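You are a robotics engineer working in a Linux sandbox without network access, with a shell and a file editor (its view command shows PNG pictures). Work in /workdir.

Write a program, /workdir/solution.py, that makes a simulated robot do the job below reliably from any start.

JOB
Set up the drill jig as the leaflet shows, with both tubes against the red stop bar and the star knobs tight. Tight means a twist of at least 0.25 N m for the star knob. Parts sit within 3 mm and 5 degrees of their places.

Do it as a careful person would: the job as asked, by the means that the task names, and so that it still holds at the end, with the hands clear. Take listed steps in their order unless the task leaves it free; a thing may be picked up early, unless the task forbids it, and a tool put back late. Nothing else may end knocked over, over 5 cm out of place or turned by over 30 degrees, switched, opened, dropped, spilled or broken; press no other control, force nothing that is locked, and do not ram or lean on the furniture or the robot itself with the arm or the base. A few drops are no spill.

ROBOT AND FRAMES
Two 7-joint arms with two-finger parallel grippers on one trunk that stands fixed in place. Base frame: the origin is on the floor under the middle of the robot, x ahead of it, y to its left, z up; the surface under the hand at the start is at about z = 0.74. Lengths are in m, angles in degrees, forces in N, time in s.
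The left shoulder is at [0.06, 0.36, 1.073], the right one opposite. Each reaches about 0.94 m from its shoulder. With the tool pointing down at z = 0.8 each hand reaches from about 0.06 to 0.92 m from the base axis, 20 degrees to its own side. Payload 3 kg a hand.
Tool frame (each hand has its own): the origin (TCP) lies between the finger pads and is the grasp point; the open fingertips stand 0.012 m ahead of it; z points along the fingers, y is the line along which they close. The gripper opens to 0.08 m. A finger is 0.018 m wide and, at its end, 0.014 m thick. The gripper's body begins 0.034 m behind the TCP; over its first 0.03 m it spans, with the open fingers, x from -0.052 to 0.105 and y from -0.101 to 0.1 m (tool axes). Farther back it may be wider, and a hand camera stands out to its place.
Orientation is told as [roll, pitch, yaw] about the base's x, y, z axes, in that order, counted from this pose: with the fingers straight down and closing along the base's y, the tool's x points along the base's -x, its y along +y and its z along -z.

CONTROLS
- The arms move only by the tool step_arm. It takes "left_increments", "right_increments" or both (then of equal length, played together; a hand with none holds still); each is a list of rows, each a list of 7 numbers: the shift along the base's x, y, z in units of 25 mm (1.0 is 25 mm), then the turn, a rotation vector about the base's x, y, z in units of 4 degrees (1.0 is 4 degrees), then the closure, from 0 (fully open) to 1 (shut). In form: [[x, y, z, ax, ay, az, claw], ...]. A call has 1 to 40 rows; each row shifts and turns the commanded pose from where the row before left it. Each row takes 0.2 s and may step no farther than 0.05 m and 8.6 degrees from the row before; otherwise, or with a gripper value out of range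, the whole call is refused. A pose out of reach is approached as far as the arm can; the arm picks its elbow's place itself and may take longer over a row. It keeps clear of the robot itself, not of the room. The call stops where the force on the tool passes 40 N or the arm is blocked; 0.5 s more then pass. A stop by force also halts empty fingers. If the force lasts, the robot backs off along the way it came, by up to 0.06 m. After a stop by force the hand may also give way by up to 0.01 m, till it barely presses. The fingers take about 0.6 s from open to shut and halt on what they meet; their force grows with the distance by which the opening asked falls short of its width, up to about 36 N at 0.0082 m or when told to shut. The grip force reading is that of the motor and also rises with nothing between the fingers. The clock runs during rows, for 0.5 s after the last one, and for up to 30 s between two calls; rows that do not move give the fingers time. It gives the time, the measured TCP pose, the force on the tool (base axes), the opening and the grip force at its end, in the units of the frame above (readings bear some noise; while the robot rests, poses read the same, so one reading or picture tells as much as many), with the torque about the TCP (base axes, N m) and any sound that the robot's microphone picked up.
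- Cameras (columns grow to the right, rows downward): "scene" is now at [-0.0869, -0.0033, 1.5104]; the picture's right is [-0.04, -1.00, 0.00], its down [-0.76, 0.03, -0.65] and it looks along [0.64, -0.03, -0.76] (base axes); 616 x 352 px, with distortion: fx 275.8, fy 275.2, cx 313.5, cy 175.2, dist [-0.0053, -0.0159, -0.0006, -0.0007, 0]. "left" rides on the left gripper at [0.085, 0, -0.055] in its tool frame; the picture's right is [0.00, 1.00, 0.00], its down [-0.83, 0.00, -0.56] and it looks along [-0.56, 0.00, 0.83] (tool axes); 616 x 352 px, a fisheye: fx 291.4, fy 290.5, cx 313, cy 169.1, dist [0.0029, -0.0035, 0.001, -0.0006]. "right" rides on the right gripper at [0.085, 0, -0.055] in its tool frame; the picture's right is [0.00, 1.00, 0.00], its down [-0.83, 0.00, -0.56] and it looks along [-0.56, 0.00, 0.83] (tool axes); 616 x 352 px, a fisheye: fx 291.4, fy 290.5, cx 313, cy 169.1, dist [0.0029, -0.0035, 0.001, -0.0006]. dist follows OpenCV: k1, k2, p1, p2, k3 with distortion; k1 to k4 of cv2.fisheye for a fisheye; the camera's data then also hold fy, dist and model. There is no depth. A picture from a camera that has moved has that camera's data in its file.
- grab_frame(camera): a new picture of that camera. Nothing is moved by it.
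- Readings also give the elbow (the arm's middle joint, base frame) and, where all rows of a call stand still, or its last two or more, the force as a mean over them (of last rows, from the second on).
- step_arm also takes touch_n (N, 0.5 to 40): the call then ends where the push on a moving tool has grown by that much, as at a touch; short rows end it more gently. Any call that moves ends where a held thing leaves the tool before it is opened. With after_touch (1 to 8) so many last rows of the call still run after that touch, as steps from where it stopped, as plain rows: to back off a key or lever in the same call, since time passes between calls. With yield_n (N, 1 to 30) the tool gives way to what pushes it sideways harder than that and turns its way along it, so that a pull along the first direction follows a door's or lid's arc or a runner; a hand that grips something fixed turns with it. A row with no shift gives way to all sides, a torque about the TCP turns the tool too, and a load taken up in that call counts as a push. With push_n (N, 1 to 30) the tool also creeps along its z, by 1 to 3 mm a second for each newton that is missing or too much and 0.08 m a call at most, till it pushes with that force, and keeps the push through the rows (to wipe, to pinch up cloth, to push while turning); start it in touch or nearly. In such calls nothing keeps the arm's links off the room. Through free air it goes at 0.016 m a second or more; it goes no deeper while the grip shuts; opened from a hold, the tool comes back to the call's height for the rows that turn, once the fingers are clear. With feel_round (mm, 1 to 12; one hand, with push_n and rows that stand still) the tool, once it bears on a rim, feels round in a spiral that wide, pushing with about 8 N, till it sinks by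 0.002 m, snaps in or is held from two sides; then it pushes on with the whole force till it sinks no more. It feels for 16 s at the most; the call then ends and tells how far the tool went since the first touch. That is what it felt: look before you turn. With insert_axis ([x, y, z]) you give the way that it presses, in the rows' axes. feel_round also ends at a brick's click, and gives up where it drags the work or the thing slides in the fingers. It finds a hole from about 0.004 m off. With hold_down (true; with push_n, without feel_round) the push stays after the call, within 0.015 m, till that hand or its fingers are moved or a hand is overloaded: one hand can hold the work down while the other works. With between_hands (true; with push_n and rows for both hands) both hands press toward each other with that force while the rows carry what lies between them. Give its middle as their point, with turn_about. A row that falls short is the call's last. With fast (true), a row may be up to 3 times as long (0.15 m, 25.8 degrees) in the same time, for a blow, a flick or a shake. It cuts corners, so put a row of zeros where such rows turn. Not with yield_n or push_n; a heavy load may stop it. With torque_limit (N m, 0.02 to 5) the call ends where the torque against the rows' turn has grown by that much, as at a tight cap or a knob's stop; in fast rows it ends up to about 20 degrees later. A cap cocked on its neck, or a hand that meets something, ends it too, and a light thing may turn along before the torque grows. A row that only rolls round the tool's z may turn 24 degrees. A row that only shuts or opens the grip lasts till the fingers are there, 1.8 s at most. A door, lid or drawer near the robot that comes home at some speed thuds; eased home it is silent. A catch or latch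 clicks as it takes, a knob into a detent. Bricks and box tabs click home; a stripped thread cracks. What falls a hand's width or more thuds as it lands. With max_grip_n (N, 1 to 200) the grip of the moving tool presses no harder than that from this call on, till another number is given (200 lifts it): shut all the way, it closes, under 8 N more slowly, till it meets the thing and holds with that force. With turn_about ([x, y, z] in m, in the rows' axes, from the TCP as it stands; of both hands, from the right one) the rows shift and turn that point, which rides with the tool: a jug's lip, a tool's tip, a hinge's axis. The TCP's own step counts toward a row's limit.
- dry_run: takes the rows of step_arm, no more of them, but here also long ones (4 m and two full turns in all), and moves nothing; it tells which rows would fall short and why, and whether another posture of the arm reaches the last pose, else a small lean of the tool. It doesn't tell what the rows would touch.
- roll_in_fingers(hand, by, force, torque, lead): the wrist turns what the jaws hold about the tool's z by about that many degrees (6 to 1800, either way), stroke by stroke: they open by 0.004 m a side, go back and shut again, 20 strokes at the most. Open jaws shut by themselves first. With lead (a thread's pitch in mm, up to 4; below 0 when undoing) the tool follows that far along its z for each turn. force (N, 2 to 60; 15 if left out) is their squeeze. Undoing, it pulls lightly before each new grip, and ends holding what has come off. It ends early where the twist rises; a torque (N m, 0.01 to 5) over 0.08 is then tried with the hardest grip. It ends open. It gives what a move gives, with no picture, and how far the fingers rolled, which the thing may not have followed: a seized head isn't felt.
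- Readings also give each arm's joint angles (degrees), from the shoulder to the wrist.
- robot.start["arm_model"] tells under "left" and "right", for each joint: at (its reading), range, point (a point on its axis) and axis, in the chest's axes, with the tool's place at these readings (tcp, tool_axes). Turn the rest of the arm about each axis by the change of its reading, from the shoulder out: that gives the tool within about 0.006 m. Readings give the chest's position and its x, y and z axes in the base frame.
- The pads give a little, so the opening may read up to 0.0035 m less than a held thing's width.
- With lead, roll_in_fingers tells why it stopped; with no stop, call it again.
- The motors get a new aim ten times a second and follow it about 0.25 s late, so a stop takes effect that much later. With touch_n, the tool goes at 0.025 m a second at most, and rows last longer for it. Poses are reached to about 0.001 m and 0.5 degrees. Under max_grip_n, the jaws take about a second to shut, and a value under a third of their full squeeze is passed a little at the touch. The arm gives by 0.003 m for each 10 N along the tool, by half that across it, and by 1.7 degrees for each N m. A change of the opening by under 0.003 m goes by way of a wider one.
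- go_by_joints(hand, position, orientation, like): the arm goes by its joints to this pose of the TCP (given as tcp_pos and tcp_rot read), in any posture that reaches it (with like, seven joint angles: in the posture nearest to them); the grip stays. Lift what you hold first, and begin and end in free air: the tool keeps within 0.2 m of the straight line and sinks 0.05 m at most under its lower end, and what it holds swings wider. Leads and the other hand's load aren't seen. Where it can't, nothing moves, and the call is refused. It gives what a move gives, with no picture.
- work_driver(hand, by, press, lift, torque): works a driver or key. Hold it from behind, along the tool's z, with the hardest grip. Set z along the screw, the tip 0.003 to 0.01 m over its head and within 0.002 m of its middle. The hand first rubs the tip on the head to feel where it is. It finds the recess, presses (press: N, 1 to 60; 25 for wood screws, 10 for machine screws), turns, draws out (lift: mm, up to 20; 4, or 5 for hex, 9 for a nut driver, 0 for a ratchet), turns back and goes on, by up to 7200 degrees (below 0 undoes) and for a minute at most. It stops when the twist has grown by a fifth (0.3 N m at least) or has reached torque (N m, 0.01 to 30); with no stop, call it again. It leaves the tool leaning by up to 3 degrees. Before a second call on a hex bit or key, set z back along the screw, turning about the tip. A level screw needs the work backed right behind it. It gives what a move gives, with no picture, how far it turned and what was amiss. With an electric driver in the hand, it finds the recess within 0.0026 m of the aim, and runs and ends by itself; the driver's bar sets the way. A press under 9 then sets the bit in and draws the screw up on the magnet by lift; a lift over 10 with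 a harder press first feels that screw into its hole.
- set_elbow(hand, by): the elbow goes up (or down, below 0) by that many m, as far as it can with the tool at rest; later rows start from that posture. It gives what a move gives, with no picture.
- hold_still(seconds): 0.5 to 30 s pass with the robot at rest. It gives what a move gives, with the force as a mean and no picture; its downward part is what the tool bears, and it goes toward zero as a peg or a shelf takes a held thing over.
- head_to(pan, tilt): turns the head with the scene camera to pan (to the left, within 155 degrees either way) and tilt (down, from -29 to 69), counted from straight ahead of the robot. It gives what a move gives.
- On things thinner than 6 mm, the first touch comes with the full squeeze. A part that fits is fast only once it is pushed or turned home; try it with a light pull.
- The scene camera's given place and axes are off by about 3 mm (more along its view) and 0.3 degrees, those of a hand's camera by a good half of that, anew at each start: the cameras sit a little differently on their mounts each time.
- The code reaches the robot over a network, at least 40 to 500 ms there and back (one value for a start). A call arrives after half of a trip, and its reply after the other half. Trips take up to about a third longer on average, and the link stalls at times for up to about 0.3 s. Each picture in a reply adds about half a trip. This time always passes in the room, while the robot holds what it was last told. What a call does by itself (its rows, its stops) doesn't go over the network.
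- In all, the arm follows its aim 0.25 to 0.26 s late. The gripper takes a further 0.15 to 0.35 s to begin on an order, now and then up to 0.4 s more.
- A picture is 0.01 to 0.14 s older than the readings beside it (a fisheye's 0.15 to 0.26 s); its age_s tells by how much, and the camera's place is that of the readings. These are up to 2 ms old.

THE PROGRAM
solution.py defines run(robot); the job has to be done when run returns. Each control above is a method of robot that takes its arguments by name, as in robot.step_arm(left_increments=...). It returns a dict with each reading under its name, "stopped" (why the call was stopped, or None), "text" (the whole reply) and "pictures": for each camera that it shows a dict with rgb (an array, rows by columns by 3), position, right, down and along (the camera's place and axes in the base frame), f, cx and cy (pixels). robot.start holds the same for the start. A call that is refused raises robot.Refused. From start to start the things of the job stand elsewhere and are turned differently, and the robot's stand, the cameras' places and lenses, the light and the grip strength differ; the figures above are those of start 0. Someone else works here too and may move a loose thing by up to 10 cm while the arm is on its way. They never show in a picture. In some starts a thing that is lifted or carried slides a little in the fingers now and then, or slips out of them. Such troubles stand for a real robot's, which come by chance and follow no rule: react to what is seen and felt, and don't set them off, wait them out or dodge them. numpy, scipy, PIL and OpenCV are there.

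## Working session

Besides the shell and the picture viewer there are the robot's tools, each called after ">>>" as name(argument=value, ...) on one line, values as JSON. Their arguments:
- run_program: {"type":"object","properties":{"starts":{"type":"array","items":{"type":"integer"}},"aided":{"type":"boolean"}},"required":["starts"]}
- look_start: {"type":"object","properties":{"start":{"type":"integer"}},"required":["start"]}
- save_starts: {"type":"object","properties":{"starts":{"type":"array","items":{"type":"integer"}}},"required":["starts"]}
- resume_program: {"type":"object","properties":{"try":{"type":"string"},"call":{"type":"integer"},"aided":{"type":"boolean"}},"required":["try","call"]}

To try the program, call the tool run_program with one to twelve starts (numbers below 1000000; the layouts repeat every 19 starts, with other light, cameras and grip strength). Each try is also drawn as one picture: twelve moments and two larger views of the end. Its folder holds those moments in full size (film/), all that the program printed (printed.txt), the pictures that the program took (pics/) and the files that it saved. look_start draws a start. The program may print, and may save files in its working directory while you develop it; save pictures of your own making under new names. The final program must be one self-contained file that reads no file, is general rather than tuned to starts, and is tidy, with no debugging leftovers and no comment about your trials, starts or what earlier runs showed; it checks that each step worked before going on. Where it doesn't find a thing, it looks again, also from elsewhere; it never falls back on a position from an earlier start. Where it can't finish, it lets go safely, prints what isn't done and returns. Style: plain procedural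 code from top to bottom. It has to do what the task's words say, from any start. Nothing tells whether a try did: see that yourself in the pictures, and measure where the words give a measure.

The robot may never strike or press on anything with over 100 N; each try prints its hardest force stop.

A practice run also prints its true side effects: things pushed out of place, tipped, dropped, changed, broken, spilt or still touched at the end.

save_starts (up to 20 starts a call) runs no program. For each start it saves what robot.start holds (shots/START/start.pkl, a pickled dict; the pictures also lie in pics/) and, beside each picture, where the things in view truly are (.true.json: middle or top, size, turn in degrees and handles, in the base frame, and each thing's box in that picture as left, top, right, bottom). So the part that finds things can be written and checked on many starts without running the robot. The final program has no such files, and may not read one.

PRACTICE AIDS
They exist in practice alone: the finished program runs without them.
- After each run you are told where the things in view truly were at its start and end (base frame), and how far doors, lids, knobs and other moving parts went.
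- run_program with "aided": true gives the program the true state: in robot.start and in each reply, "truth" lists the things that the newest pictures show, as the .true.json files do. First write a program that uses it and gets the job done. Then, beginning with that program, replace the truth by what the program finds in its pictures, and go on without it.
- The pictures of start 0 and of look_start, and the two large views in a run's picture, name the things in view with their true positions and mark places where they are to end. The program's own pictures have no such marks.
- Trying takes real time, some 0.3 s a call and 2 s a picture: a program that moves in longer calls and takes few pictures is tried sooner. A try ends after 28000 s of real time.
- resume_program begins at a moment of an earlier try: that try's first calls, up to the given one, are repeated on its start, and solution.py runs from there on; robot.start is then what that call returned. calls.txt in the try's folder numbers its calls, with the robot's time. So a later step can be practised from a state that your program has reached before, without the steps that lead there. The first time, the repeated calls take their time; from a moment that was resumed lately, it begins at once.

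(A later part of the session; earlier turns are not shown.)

>>> run_program(starts=[21,44,31,27,34,35], aided=true)

```text
start 21: the program ran to its end; ended at 545 s after 345 calls; force stops 0; side effects: none; picture: runs/021_start21/film.png
truly, at the start (base frame, m): tube saddle middle [0.62, 0.05, 0.755], turned -30.0 degrees; tube saddle middle [0.557, -0.062, 0.755], turned 8.0 degrees; tube saddle middle [0.719, 0.467, 0.755], turned 154.0 degrees; tube saddle middle [0.639, 0.265, 0.755], turned 169.0 degrees; stop bar middle [0.765, 0.216, 0.762], turned 97.0 degrees; undrilled tube middle [0.79, -0.3, 0.77], turned -90.0 degrees; undrilled tube middle [0.85, -0.3, 0.77], turned -90.0 degrees; clamp strap middle [0.849, 0.301, 0.748], turned -84.0 degrees; drill bush middle [0.607, 0.126, 0.751], turned 66.0 degrees; drill bush middle [0.693, -0.436, 0.751], turned -100.0 degrees; clamp strap middle [0.726, 0.358, 0.748], turned -32.0 degrees; drill bush middle [0.918, -0.178, 0.751], turned -147.0 degrees; drill bush middle [0.736, -0.425, 0.751], turned 148.0 degrees; star knob middle [0.639, -0.066, 0.758], turned -154.0 degrees; star knob middle [0.581, -0.331, 0.758], turned 0.0 degrees
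truly, at the end (base frame, m): tube saddle middle [0.634, 0.147, 0.752], turned 10.0 degrees; tube saddle middle [0.804, -0.059, 0.768], turned 139.0 degrees; tube saddle middle [0.719, 0.467, 0.755], turned 154.0 degrees; tube saddle middle [0.74, 0.179, 0.752], turned -93.0 degrees; stop bar middle [0.765, 0.214, 0.759], turned 77.0 degrees; undrilled tube middle [0.972, -0.035, 0.752], turned -82.0 degrees; undrilled tube middle [0.85, -0.3, 0.77], turned -90.0 degrees; clamp strap middle [0.849, 0.301, 0.748], turned -84.0 degrees; drill bush middle [0.607, 0.126, 0.751], turned 66.0 degrees; drill bush middle [0.693, -0.436, 0.751], turned -100.0 degrees; clamp strap middle [0.786, 0.123, 0.769], turned -85.0 degrees; drill bush middle [0.918, -0.178, 0.751], turned -147.0 degrees; drill bush middle [0.736, -0.425, 0.751], turned 148.0 degrees; star knob middle [0.639, -0.066, 0.758], turned -154.0 degrees; star knob middle [0.581, -0.331, 0.758], turned 0.0 degrees; leaflet middle [1.075, 0.001, 0.873], turned -82.0 degrees

start 44: the program ran to its end; ended at 657 s after 316 calls; force stops 0; side effects: none; picture: runs/021_start44/film.png
truly, at the start (base frame, m): tube saddle middle [0.48, 0.487, 0.755], turned -105.0 degrees; tube saddle middle [0.561, 0.46, 0.755], turned 145.0 degrees; tube saddle middle [0.54, 0.578, 0.755], turned -74.0 degrees; tube saddle middle [0.576, 0.346, 0.755], turned -98.0 degrees; stop bar middle [0.727, 0.324, 0.762], turned 90.0 degrees; undrilled tube middle [0.69, -0.15, 0.77], turned -90.0 degrees; undrilled tube middle [0.75, -0.15, 0.77], turned -90.0 degrees; clamp strap middle [0.65, 0.554, 0.748], turned -117.0 degrees; drill bush middle [0.575, 0.224, 0.751], turned 123.0 degrees; drill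 bush middle [0.567, -0.025, 0.749], turned 34.0 degrees; clamp strap middle [0.766, 0.399, 0.748], turned 133.0 degrees; drill bush middle [0.579, 0.09, 0.751], turned 98.0 degrees; drill bush middle [0.457, 0.058, 0.751], turned -35.0 degrees; star knob middle [0.512, 0.011, 0.758], turned 16.0 degrees; star knob middle [0.475, -0.14, 0.758], turned -62.0 degrees
truly, at the end (base frame, m): tube saddle middle [0.723, -0.017, 0.752], turned -87.0 degrees; tube saddle middle [0.552, 0.192, 0.755], turned -60.0 degrees; tube saddle middle [0.603, 0.037, 0.771], turned -55.0 degrees; stop bar middle [0.655, -0.022, 0.765], turned 127.0 degrees; undrilled tube middle [0.617, 0.203, 0.768], turned -122.0 degrees; undrilled tube middle [0.75, -0.15, 0.77], turned -90.0 degrees; clamp strap middle [0.65, 0.554, 0.748], turned -117.0 degrees; drill bush middle [0.575, 0.224, 0.751], turned 123.0 degrees; drill bush middle [0.567, -0.025, 0.749], turned 34.0 degrees; clamp strap middle [0.771, 0.032, 0.76], turned 130.0 degrees; drill bush middle [0.579, 0.09, 0.751], turned 98.0 degrees; drill bush middle [0.457, 0.058, 0.751], turned -35.0 degrees; star knob middle [0.512, 0.011, 0.758], turned 16.0 degrees; star knob middle [0.475, -0.14, 0.758], turned -62.0 degrees; leaflet middle [0.914, 0.053, 0.873], turned -84.0 degrees

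start 31: the program ran to its end; ended at 1025 s after 558 calls; force stops 0; side effects: none; picture: runs/021_start31/film.png
truly, at the start (base frame, m): tube saddle middle [0.513, 0.313, 0.755], turned -144.0 degrees; tube saddle middle [0.596, 0.332, 0.755], turned 87.0 degrees; tube saddle middle [0.376, -0.042, 0.755], turned -80.0 degrees; tube saddle middle [0.381, 0.214, 0.755], turned 5.0 degrees; stop bar middle [0.669, 0.19, 0.762], turned 89.0 degrees; undrilled tube middle [0.59, -0.3, 0.77], turned -90.0 degrees; undrilled tube middle [0.65, -0.3, 0.77], turned -90.0 degrees; clamp strap middle [0.702, 0.054, 0.748], turned -158.0 degrees; drill bush middle [0.515, -0.486, 0.751], turned -172.0 degrees; drill bush middle [0.438, -0.407, 0.749], turned -176.0 degrees; clamp strap middle [0.777, 0.32, 0.748], turned -9.0 degrees; drill bush middle [0.419, 0.002, 0.751], turned -76.0 degrees; drill bush middle [0.47, -0.159, 0.751], turned -108.0 degrees; star knob middle [0.449, -0.25, 0.763], turned -90.0 degrees; star knob middle [0.574, -0.496, 0.758], turned -105.0 degrees; leaflet middle [0.871, -0.083, 0.873], turned -87.0 degrees
truly, at the end (base frame, m): tube saddle middle [0.604, -0.08, 0.771], turned -90.0 degrees; tube saddle middle [0.536, 0.08, 0.771], turned 90.0 degrees; tube saddle middle [0.536, -0.08, 0.771], turned 90.0 degrees; tube saddle middle [0.604, 0.08, 0.771], turned -90.0 degrees; stop bar middle [0.57, 0.109, 0.779], turned 90.0 degrees; undrilled tube middle [0.536, 0.001, 0.791], turned -90.0 degrees; undrilled tube middle [0.604, 0.001, 0.791], turned -90.0 degrees; clamp strap middle [0.57, 0.042, 0.807], turned 90.0 degrees; drill bush middle [0.559, 0.011, 0.765], turned -73.0 degrees; drill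 bush middle [0.567, 0.092, 0.767], turned -67.0 degrees; clamp strap middle [0.57, -0.042, 0.807], turned 90.0 degrees; drill bush middle [0.447, -0.142, 0.749], turned -67.0 degrees; drill bush middle [0.47, -0.159, 0.751], turned -108.0 degrees; star knob middle [0.521, -0.156, 0.758], turned 39.0 degrees; star knob middle [0.457, -0.109, 0.754], turned -108.0 degrees; leaflet middle [0.871, -0.083, 0.873], turned -87.0 degrees

start 27: the program ran to its end; ended at 984 s after 520 calls; force stops 0; side effects: none; picture: runs/021_start27/film.png
truly, at the start (base frame, m): tube saddle middle [0.28, 0.138, 0.755], turned -106.0 degrees; tube saddle middle [0.392, 0.43, 0.755], turned 51.0 degrees; tube saddle middle [0.299, 0.518, 0.755], turned -23.0 degrees; tube saddle middle [0.269, 0.25, 0.755], turned 156.0 degrees; stop bar middle [0.453, 0.238, 0.762], turned -96.0 degrees; undrilled tube middle [0.398, -0.254, 0.766], turned -89.0 degrees; undrilled tube middle [0.55, -0.25, 0.77], turned -90.0 degrees; clamp strap middle [0.392, 0.336, 0.748], turned -30.0 degrees; drill bush middle [0.36, -0.011, 0.751], turned 87.0 degrees; drill bush middle [0.654, -0.234, 0.751], turned 172.0 degrees; clamp strap middle [0.615, 0.12, 0.748], turned 171.0 degrees; drill bush middle [0.335, 0.06, 0.751], turned 54.0 degrees; drill bush middle [0.61, -0.007, 0.751], turned 95.0 degrees; star knob middle [0.305, -0.107, 0.758], turned 5.0 degrees; star knob middle [0.274, -0.22, 0.758], turned -127.0 degrees; leaflet middle [0.782, 0.068, 0.873], turned -84.0 degrees
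truly, at the end (base frame, m): tube saddle middle [0.504, 0.13, 0.771], turned 90.0 degrees; tube saddle middle [0.504, -0.03, 0.771], turned 90.0 degrees; tube saddle middle [0.436, 0.13, 0.771], turned -90.0 degrees; tube saddle middle [0.436, -0.03, 0.771], turned 90.0 degrees; stop bar middle [0.47, 0.16, 0.779], turned -90.0 degrees; undrilled tube middle [0.436, 0.052, 0.791], turned 90.0 degrees; undrilled tube middle [0.504, 0.052, 0.791], turned -90.0 degrees; clamp strap middle [0.53, -0.064, 0.769], turned 119.0 degrees; drill bush middle [0.416, -0.116, 0.751], turned -26.0 degrees; drill bush middle [0.434, 0.236, 0.749], turned 115.0 degrees; clamp strap middle [0.615, 0.12, 0.748], turned 171.0 degrees; drill bush middle [0.376, 0.119, 0.751], turned 48.0 degrees; drill bush middle [0.455, 0.0, 0.765], turned 41.0 degrees; star knob middle [0.612, 0.036, 0.758], turned -112.0 degrees; star knob middle [0.471, 0.113, 0.781], turned 155.0 degrees; leaflet middle [0.782, 0.068, 0.873], turned -84.0 degrees

start 34: the program ran to its end; ended at 931 s after 441 calls; force stops 0; side effects: none; picture: runs/021_start34/film.png
truly, at the start (base frame, m): tube saddle middle [0.75, 0.374, 0.755], turned 26.0 degrees; tube saddle middle [0.428, 0.373, 0.755], turned -53.0 degrees; tube saddle middle [0.756, 0.189, 0.755], turned -16.0 degrees; tube saddle middle [0.526, 0.216, 0.755], turned 159.0 degrees; stop bar middle [0.657, 0.278, 0.762], turned 79.0 degrees; undrilled tube middle [0.64, -0.25, 0.77], turned -90.0 degrees; undrilled tube middle [0.766, -0.314, 0.752], turned 44.0 degrees; clamp strap middle [0.556, 0.352, 0.748], turned -117.0 degrees; drill bush middle [0.439, 0.135, 0.751], turned -178.0 degrees; drill bush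 middle [0.783, -0.157, 0.751], turned 18.0 degrees; clamp strap middle [0.531, 0.532, 0.748], turned -126.0 degrees; drill bush middle [0.777, -0.052, 0.751], turned -79.0 degrees; drill bush middle [0.512, -0.088, 0.749], turned 93.0 degrees; star knob middle [0.499, -0.2, 0.763], turned -90.0 degrees; star knob middle [0.494, -0.381, 0.758], turned -140.0 degrees
truly, at the end (base frame, m): tube saddle middle [0.654, 0.13, 0.771], turned -90.0 degrees; tube saddle middle [0.654, -0.03, 0.771], turned 90.0 degrees; tube saddle middle [0.586, 0.13, 0.771], turned -90.0 degrees; tube saddle middle [0.586, -0.03, 0.771], turned 90.0 degrees; stop bar middle [0.626, 0.261, 0.748], turned 179.0 degrees; undrilled tube middle [0.708, 0.064, 0.767], turned -30.0 degrees; undrilled tube middle [0.6, -0.097, 0.772], turned 73.0 degrees; clamp strap middle [0.536, -0.008, 0.76], turned 122.0 degrees; drill bush middle [0.563, 0.208, 0.749], turned 168.0 degrees; drill bush middle [0.62, 0.062, 0.765], turned 34.0 degrees; clamp strap middle [0.509, 0.106, 0.763], turned 0.0 degrees; drill bush middle [0.498, 0.083, 0.749], turned -99.0 degrees; drill bush middle [0.512, -0.088, 0.749], turned 93.0 degrees; star knob middle [0.499, -0.2, 0.763], turned -90.0 degrees; star knob middle [0.494, -0.381, 0.758], turned -140.0 degrees; leaflet middle [0.917, 0.06, 0.873], turned -89.0 degrees

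start 35: the program ran to its end; ended at 1035 s after 590 calls; force stops 0; side effects: none; picture: runs/021_start35/film.png
truly, at the start (base frame, m): tube saddle middle [0.765, -0.069, 0.755], turned 86.0 degrees; tube saddle middle [0.486, -0.011, 0.755], turned -67.0 degrees; tube saddle middle [0.534, 0.321, 0.755], turned 43.0 degrees; tube saddle middle [0.578, 0.463, 0.755], turned 159.0 degrees; stop bar middle [0.686, 0.23, 0.762], turned 71.0 degrees; undrilled tube middle [0.64, -0.3, 0.77], turned -90.0 degrees; undrilled tube middle [0.764, -0.335, 0.752], turned 91.0 degrees; clamp strap middle [0.466, 0.106, 0.748], turned 99.0 degrees; drill bush middle [0.48, -0.426, 0.751], turned -12.0 degrees; drill bush middle [0.723, -0.149, 0.751], turned 19.0 degrees; clamp strap middle [0.822, 0.299, 0.748], turned -152.0 degrees; drill bush middle [0.4, -0.241, 0.751], turned 18.0 degrees; drill bush middle [0.693, -0.338, 0.755], turned -161.0 degrees; star knob middle [0.499, -0.25, 0.763], turned -90.0 degrees; star knob middle [0.548, -0.404, 0.758], turned 49.0 degrees
truly, at the end (base frame, m): tube saddle middle [0.586, 0.08, 0.771], turned -90.0 degrees; tube saddle middle [0.586, -0.08, 0.771], turned 90.0 degrees; tube saddle middle [0.654, -0.08, 0.771], turned 90.0 degrees; tube saddle middle [0.654, 0.08, 0.771], turned -90.0 degrees; stop bar middle [0.62, 0.11, 0.779], turned 90.0 degrees; undrilled tube middle [0.586, 0.002, 0.791], turned -90.0 degrees; undrilled tube middle [0.654, 0.002, 0.79], turned 90.0 degrees; clamp strap middle [0.621, 0.042, 0.807], turned -90.0 degrees; drill bush middle [0.697, -0.188, 0.751], turned 73.0 degrees; drill bush middle [0.655, 0.043, 0.815], turned 37.0 degrees; clamp strap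 middle [0.62, -0.042, 0.807], turned -90.0 degrees; drill bush middle [0.49, 0.104, 0.749], turned -104.0 degrees; drill bush middle [0.613, -0.114, 0.767], turned -150.0 degrees; star knob middle [0.48, 0.329, 0.754], turned 69.0 degrees; star knob middle [0.781, 0.041, 0.758], turned -12.0 degrees; leaflet middle [0.917, 0.022, 0.873], turned -91.0 degrees
```

```bash
cd /workdir && ls src dev runs | head -120 && wc -l src/*.py && cat src/00*.py src/10_geometry.py
```

```text
dev:
build.sh
cal3.pkl
data.py
drop.py
ed.py
exp_survey.py
fit.py
gather.py
mkdrop.sh
odd.sh
resume.py
run14.sh
show.py
slips.py
sol.py
t1.py
t10.py
t11.py
t12.py
t13.py
t14.py
t15.py
t16.py
t17.py
t18.py
t19.py
t2.py
t20.py
t21.py
t22.py
t3.py
t4.py
t5.py
t6.py
t7.py
t8.py
t9.py
trace.py
vis.py
xlib.py

runs:
002_start3
003_start3
004_start3
005_start3
006_start3
007_start3
008_start3
009_start3
010_start0
010_start1
010_start2
010_start3
011_start10
011_start2
011_start4
011_start5
011_start6
011_start7
011_start8
011_start9
012_start11
012_start12
012_start13
012_start14
012_start15
012_start16
012_start17
012_start18
013_start7
014_start7
015_start7
015_start9
016_start20
016_start22
016_start24
016_start25
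016_start29
016_start30
016_start33
016_start37
017_start38
017_start50
018_start21
018_start23
018_start27
018_start31
018_start41
018_start44
019_start41
020_start32
020_start34
020_start35
020_start52
021_start21
021_start27
021_start31
021_start34
021_start35
021_start44

src:
10_geometry.py
20_camera.py
25_room.py
30_arm.py
35_find.py
40_setup.py
50_plan.py
60_handle.py
70_job.py
  281 src/10_geometry.py
  214 src/20_camera.py
   57 src/25_room.py
  237 src/30_arm.py
  227 src/35_find.py
  154 src/40_setup.py
  208 src/50_plan.py
  270 src/60_handle.py
   97 src/70_job.py
 1745 total
"""Sets up the drill jig as its leaflet shows.

Order: four saddles, stop bar, two tubes, two straps, two black bushes, two brass bushes, two
star knobs. Things are found by fitting their known shapes to camera pictures. Poses are 4 x 4
matrices in metres; shapes are given in millimetres.
"""
import itertools
import math
import re

import cv2
import numpy as np
from scipy.spatial import ConvexHull
from scipy.spatial.transform import Rotation

MM = 0.001
CELL = 2 * MM
HANDS = ("left", "right")
SIDE = {"left": 1, "right": -1}
DOWN = np.diag([-1.0, 1.0, -1.0, 1.0])

# What the program knows at the moment: the last readings, calibration, and the things found.
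world = {}


# ---------------------------------------------------------------------------- poses

def shift(x=0.0, y=0.0, z=0.0):
    pose = np.eye(4)
    pose[:3, 3] = x, y, z
    return pose


def spin(vector):
    """The pose turned by a rotation vector in radians."""
    pose = np.eye(4)
    pose[:3, :3] = cv2.Rodrigues(np.asarray(vector, float))[0]
    return pose


def turn(axis, degrees):
    return spin(np.eye(3)["xyz".index(axis)] * math.radians(degrees))


def inverse(pose):
    return np.linalg.inv(pose)


def apply(pose, points):
    return points @ pose[:3, :3].T + pose[:3, 3]


def placed_at(pose, place):
    pose = pose.copy()
    pose[:3, 3] = place
    return pose


def turn_between(a, b):
    """The rotation vector in degrees (base axes) that takes pose a to pose b."""
    return Rotation.from_matrix(b[:3, :3] @ a[:3, :3].T).as_rotvec(degrees=True)


def length(vector):
    return float(np.linalg.norm(vector))


def unit(vectors):
    return vectors / (np.linalg.norm(vectors, axis=-1, keepdims=True) + 1e-12)


def angle(a, b):
    return math.degrees(math.acos(np.clip(unit(a) @ unit(b), -1, 1)))


def heading(vector):
    return math.degrees(math.atan2(vector[1], vector[0]))


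# ---------------------------------------------------------------------------- shapes

def prism(outline, low, high, axis=2, smooth=False):
    """An outline drawn out along an axis: its edges, and the planes of its convex hull."""
    outline = np.array(outline, float)
    following = np.roll(outline, -1, 0)
    if np.sum(outline[:, 0] * following[:, 1] - outline[:, 1] * following[:, 0]) < 0:
        outline = outline[::-1]
    axes = np.roll(np.eye(3), 2 - axis, axis=0)
    foot, top = (np.c_[outline, np.full(len(outline), z)] @ axes * MM for z in (low, high))
    run = np.roll(foot, -1, 0) - foot
    walls = unit(np.cross(run, axes[2]))
    edges = []
    for i, wall in enumerate(walls):
        edges.append((foot[i], foot[i] + run[i], wall, -axes[2], False))
        edges.append((top[i], top[i] + run[i], wall, axes[2], False))
        edges.append((foot[i], top[i], wall, walls[i - 1], smooth))
    hull = ConvexHull(outline * MM).equations
    return {"edges": edges, "corners": np.vstack([foot, top]),
            "normals": np.vstack([hull[:, :2] @ axes[:2], -axes[2], axes[2]]),
            "offsets": np.r_[-hull[:, 2], -low * MM, high * MM]}


def block(x0, x1, y0, y1, z0, z1):
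    return prism([(x0, y0), (x1, y0), (x1, y1), (x0, y1)], z0, z1)


def circle(a, b, radius, sides, lobe=0.0):
    around = np.arange(sides) * 2 * np.pi / sides
    radius = radius + lobe * np.cos(6 * around)
    return np.c_[a + radius * np.cos(around), b + radius * np.sin(around)]


def rod(a, b, radius, low, high, axis=2, sides=24):
    return prism(circle(a, b, radius, sides), low, high, axis, smooth=True)


def rim(outline, level, axis=2, facing=1):
    """A line on a flat face, such as the mouth of a hole."""
    axes = np.roll(np.eye(3), 2 - axis, axis=0)
    points = np.c_[outline, np.full(len(outline), level)] @ axes * MM
    normal = facing * axes[2]
    return {"edges": [(points[i - 1], points[i], normal, normal, False) for i in range(len(points))]}


def inside(solids, points):
    found = np.zeros(len(points), bool)
    for solid in solids:
        found |= (points @ solid["normals"].T < solid["offsets"]).all(1)
    return found


def hidden(solids, eye, points):
    """Which points the solids hide from the eye."""
    found = np.zeros(len(points), bool)
    ways = unit(eye - points)
    for solid in solids:
        room = solid["offsets"] - 0.2 * MM - points @ solid["normals"].T
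        slope = ways @ solid["normals"].T
        slope[np.abs(slope) < 1e-9] = 1e-9
        crossing = room / slope
        found |= np.where(slope < 0, crossing, 0).max(1).clip(0) < np.where(slope > 0, crossing, 9).min(1)
    return found


def shape(pieces, spacing=2.0):
    """Solids and rims as one shape, with points spread along the edges that can be seen."""
    solids = [piece for piece in pieces if "normals" in piece]
    samples = []
    for piece in pieces:
        rows = []
        for start, end, face_a, face_b, smooth in piece["edges"]:
            count = max(1, round(length(end - start) / MM / spacing))
            rows += [np.r_[start + (i + 0.5) / count * (end - start), unit(end - start), face_a, face_b, smooth]
                     for i in range(count)]
        rows = np.array(rows)
        if "normals" in piece:
            others = [solid for solid in solids if solid is not piece]
            points, a, b = rows[:, :3], rows[:, 6:9], rows[:, 9:12]
            rows = rows[~(inside(others, points + (a - b) * 0.1 * MM) | inside(others, points + (b - a) * 0.1 * MM))]
        samples.append(rows)
    rows = np.vstack(samples)
    corners = np.vstack([solid["corners"] for solid in solids])
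    middle = (corners.min(0) + corners.max(0)) / 2
    return {"points": rows[:, :3], "ways": rows[:, 3:6], "face_a": rows[:, 6:9], "face_b": rows[:, 9:12],
            "smooth": rows[:, 12] > 0, "solids": solids, "corners": corners, "middle": middle,
            "radius": np.linalg.norm(corners - middle, axis=1).max()}


def skin(solids, spacing):
    """Points all over the surface of the solids."""
    points = []
    for solid in solids:
        for a, b, c in solid["corners"][ConvexHull(solid["corners"]).simplices]:
            count = math.ceil(max(length(b - a), length(c - a), length(c - b)) / (spacing * MM))
            points += [a + (i * (b - a) + j * (c - a)) / count
                       for i in range(count + 1) for j in range(count + 1 - i)]
    points = np.array(points)
    corners = np.vstack([solid["corners"] for solid in solids])
    return np.vstack([corners, points[np.unique(np.round(points / (spacing * MM)), axis=0, return_index=True)[1]]])


def eyelets(apart):
    return [piece for y in (-apart, apart) for piece in (rod(0, y, 6.75, 0, 8), rim(circle(0, y, 3.5, 12), 8))]


# A part's z points up as it sits in the jig and its y runs along its length.
BUSH = shape([rod(0, 0, 9.2, 11.5, 23), rod(0, 0, 5.8, 0, 11.5), rim(circle(0, 0, 3, 12), 23)])
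SHAPES = {
    "saddle": shape([prism([(0, 0), (15 * s, 0), (15 * s, 30), (13.5 * s, 30), (0, 16.5)], -12, 12, 0)
                     for s in (1, -1)] + eyelets(20.6)),
    "stop bar": shape([block(-8, 8, -50, 50, 0, 44.5)] + eyelets(55.6), 3),
    "tube": shape([rod(0, 0, 12.5, -100, 100, 1, 32), rim(circle(0, 0, 10.5, 24), 100, 1),
                   rim(circle(0, 0, 10.5, 24), -100, 1, -1)], 4),
    "strap": shape([block(-13, 13, -49, 49, 4, 16)]
                   + [prism([(a * s, 0), (b * s, 0), (c * s, 4), (a * s, 4)], -13, 13, 0)
                      for s in (1, -1) for a, b, c in ((49, 44.6, 40.6), (19, 23.4, 27.4))]
                   + [rim(circle(0, y, radius, 16), level, 2, facing) for level, facing in ((16, 1), (4, -1))
                      for y, radius in ((-34, 6.3), (0, 4.3), (34, 6.3))], 3),
    "black bush": BUSH,
    "brass bush": BUSH,
    "star knob": shape([prism(circle(0, 0, 17.4, 48, -1.15), 25, 34.5, smooth=True),
                        prism(circle(0, 0, 15.6, 48, -1.05), 34.5, 37, smooth=True), rod(0, 0, 7, 0, 25)]),
}


def resting(form, attitude):
    """The pose in which the shape, so turned, lies on the plane z = 0 with its middle over the origin."""
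    x, y, _ = apply(attitude, form["middle"])
    return shift(-x, -y, -apply(attitude, form["corners"])[:, 2].min()) @ attitude


def middle_of(kind, pose):
    return apply(pose, SHAPES[kind]["middle"])


def turned(kind, pose, degrees):
    """A part's pose after a turn about the vertical through its middle."""
    middle = middle_of(kind, pose)
    return shift(*middle) @ turn("z", degrees) @ shift(*-middle) @ pose


MATERIALS = {"stop bar": "red", "strap": "blue", "tube": "steel", "star knob": "black", "saddle": "grey",
             "brass bush": "brass", "black bush": "black", "plate": "grey", "small rack": "steel", "tube rack": "grey",
             "leaflet": "white"}
COUNTS = {"stop bar": 1, "strap": 2, "tube": 2, "star knob": 2, "saddle": 4, "brass bush": 2, "black bush": 2}
ROUND = ("black bush", "brass bush", "star knob")

# The ways in which a part can lie; the first is the way it sits in the jig. Each has the axis and angle
# by which the part is tipped, the turn about the vertical after which it looks the same again, and the
# slant from which it drops into that lie when it is let go.
BUSH_LIES = (("y", 0, 1, 0), ("y", 90, 360, 30), ("y", 180, 1, 0))
LIES = {kind: [(resting(SHAPES[kind], turn(axis, tip)), repeat, slack) for axis, tip, repeat, slack in ways]
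        for kind, ways in {
            "saddle": (("y", 0, 180, 30), ("y", 90, 360, 30), ("y", 180, 180, 0)),
            "stop bar": (("y", 0, 180, 0), ("y", 90, 360, 0), ("y", 180, 180, 0), ("x", 108.7, 360, 0)),
            "tube": (("y", 0, 180, 0),),
            "strap": (("y", 0, 180, 15), ("y", 90, 360, 0), ("y", 180, 180, 0), ("x", 90, 360, 0)),
            "black bush": BUSH_LIES, "brass bush": BUSH_LIES,
            "star knob": (("y", 0, 60, 0), ("y", 68, 360, 30), ("y", 180, 60, 0))}.items()}

# The base plate has its origin in the middle of its top face, and its y points to the stop bar.
PLATE_THICKNESS = 16
PLATE = shape([block(-80, 80, -145, 145, -PLATE_THICKNESS, 0)]
              + [rod(0, y, 4, 0, 70, sides=16) for y in (-42, 42)]
              + [rod(x * s, y, 2.5, 0, 11, sides=10) for s in (1, -1)
                 for x, y in ((13.4, 80), (54.6, 80), (13.4, -80), (54.6, -80), (55.6, 108.5))]
              + [rod(70 * s, 135 * t, 6, 0, 4, sides=12) for s in (1, -1) for t in (1, -1)], 4)
SMALL_RACK = shape([block(-50, 10, -89, 89, 0, 5), block(10, 50, -89, 89, 0, 15)]
                   + [rim(circle(30, y, 6.5, 12), 15) for y in (-75, -25, 25, 75)]
                   + [rod(-31, y, 3, 5, 17, sides=8) for y in (-40, 40)]
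                   + [rod(-35, y, 5, 5, 8, sides=12) for y in (-77, 77)], 5)
TUBE_RACK = shape([block(-57, 57, -68.5, 68.5, 0, 4)] + [rod(x, 0, 4.5, 4, 7, sides=12) for x in (-49, 49)]
                  + [prism([(z, s * x) for z, x in profile], y, y + 11, 1) for y in (-65, 54) for s in (1, -1)
                     for profile in ([(4, 53), (27, 53), (27, 44.7), (12.3, 30), (4, 30)],
                                     [(4, 0), (27, 0), (27, 15.3), (12.3, 30), (4, 30)])], 5)
LEAFLET = shape([prism([(0, 0), (0, 3), (262, 143), (0, 180)], -210, 210, 1)], 10)
LEAFLET_FOOT = shape([block(0, 16, -210, 210, 0, 1)], 10)
BINS_BEHIND, BINS_HEIGHT = 0.288, 0.16
SHAPES.update({"plate": PLATE, "small rack": SMALL_RACK, "tube rack": TUBE_RACK, "leaflet": LEAFLET})


def fingers(opening):
    half = opening / MM / 2
    return [prism([(s * half, 12.3), (s * (half + 14.5), 12.3), (s * (half + 14.5), -4.5), (s * half, -4.5)],
                  -9, 9, 0) for s in (1, -1)] + [
            prism([(s * (half + 4), -4.5), (s * (half + 14.5), 10), (s * (half + 26), -21), (s * (half + 26), -35),
                   (s * (half + 4), -35)], -10.5, 10.5, 0) for s in (1, -1)]


# The gripper's body, the box on its back, the camera and the wrist, in the tool frame.
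HAND_BODY = [prism([(-34, -19), (-34, 19), (-100, 32), (-126, 32), (-126, -32), (-100, -32)], -103, 103, 1),
             block(-53, -25, -19, 19, -82, -41),
             prism([(-46, 92), (-65, 106), (-80, 87), (-60, 72)], -15, 15, 1),
             rod(0, 0, 46, -200, -105, sides=12), block(-30, 30, 0, 92, -162, -116)]
FINGERTIP = 0.0123
FINGER_HALF_WIDTH = 0.009
PAD_CENTRE = 0.0045
CAMERA_PLACE = np.array([0.085, 0.0, -0.055])
CAMERA_VIEW = np.array([-0.562, 0.0, 0.827])

cat: 'src/00*.py': No such file or directory
```

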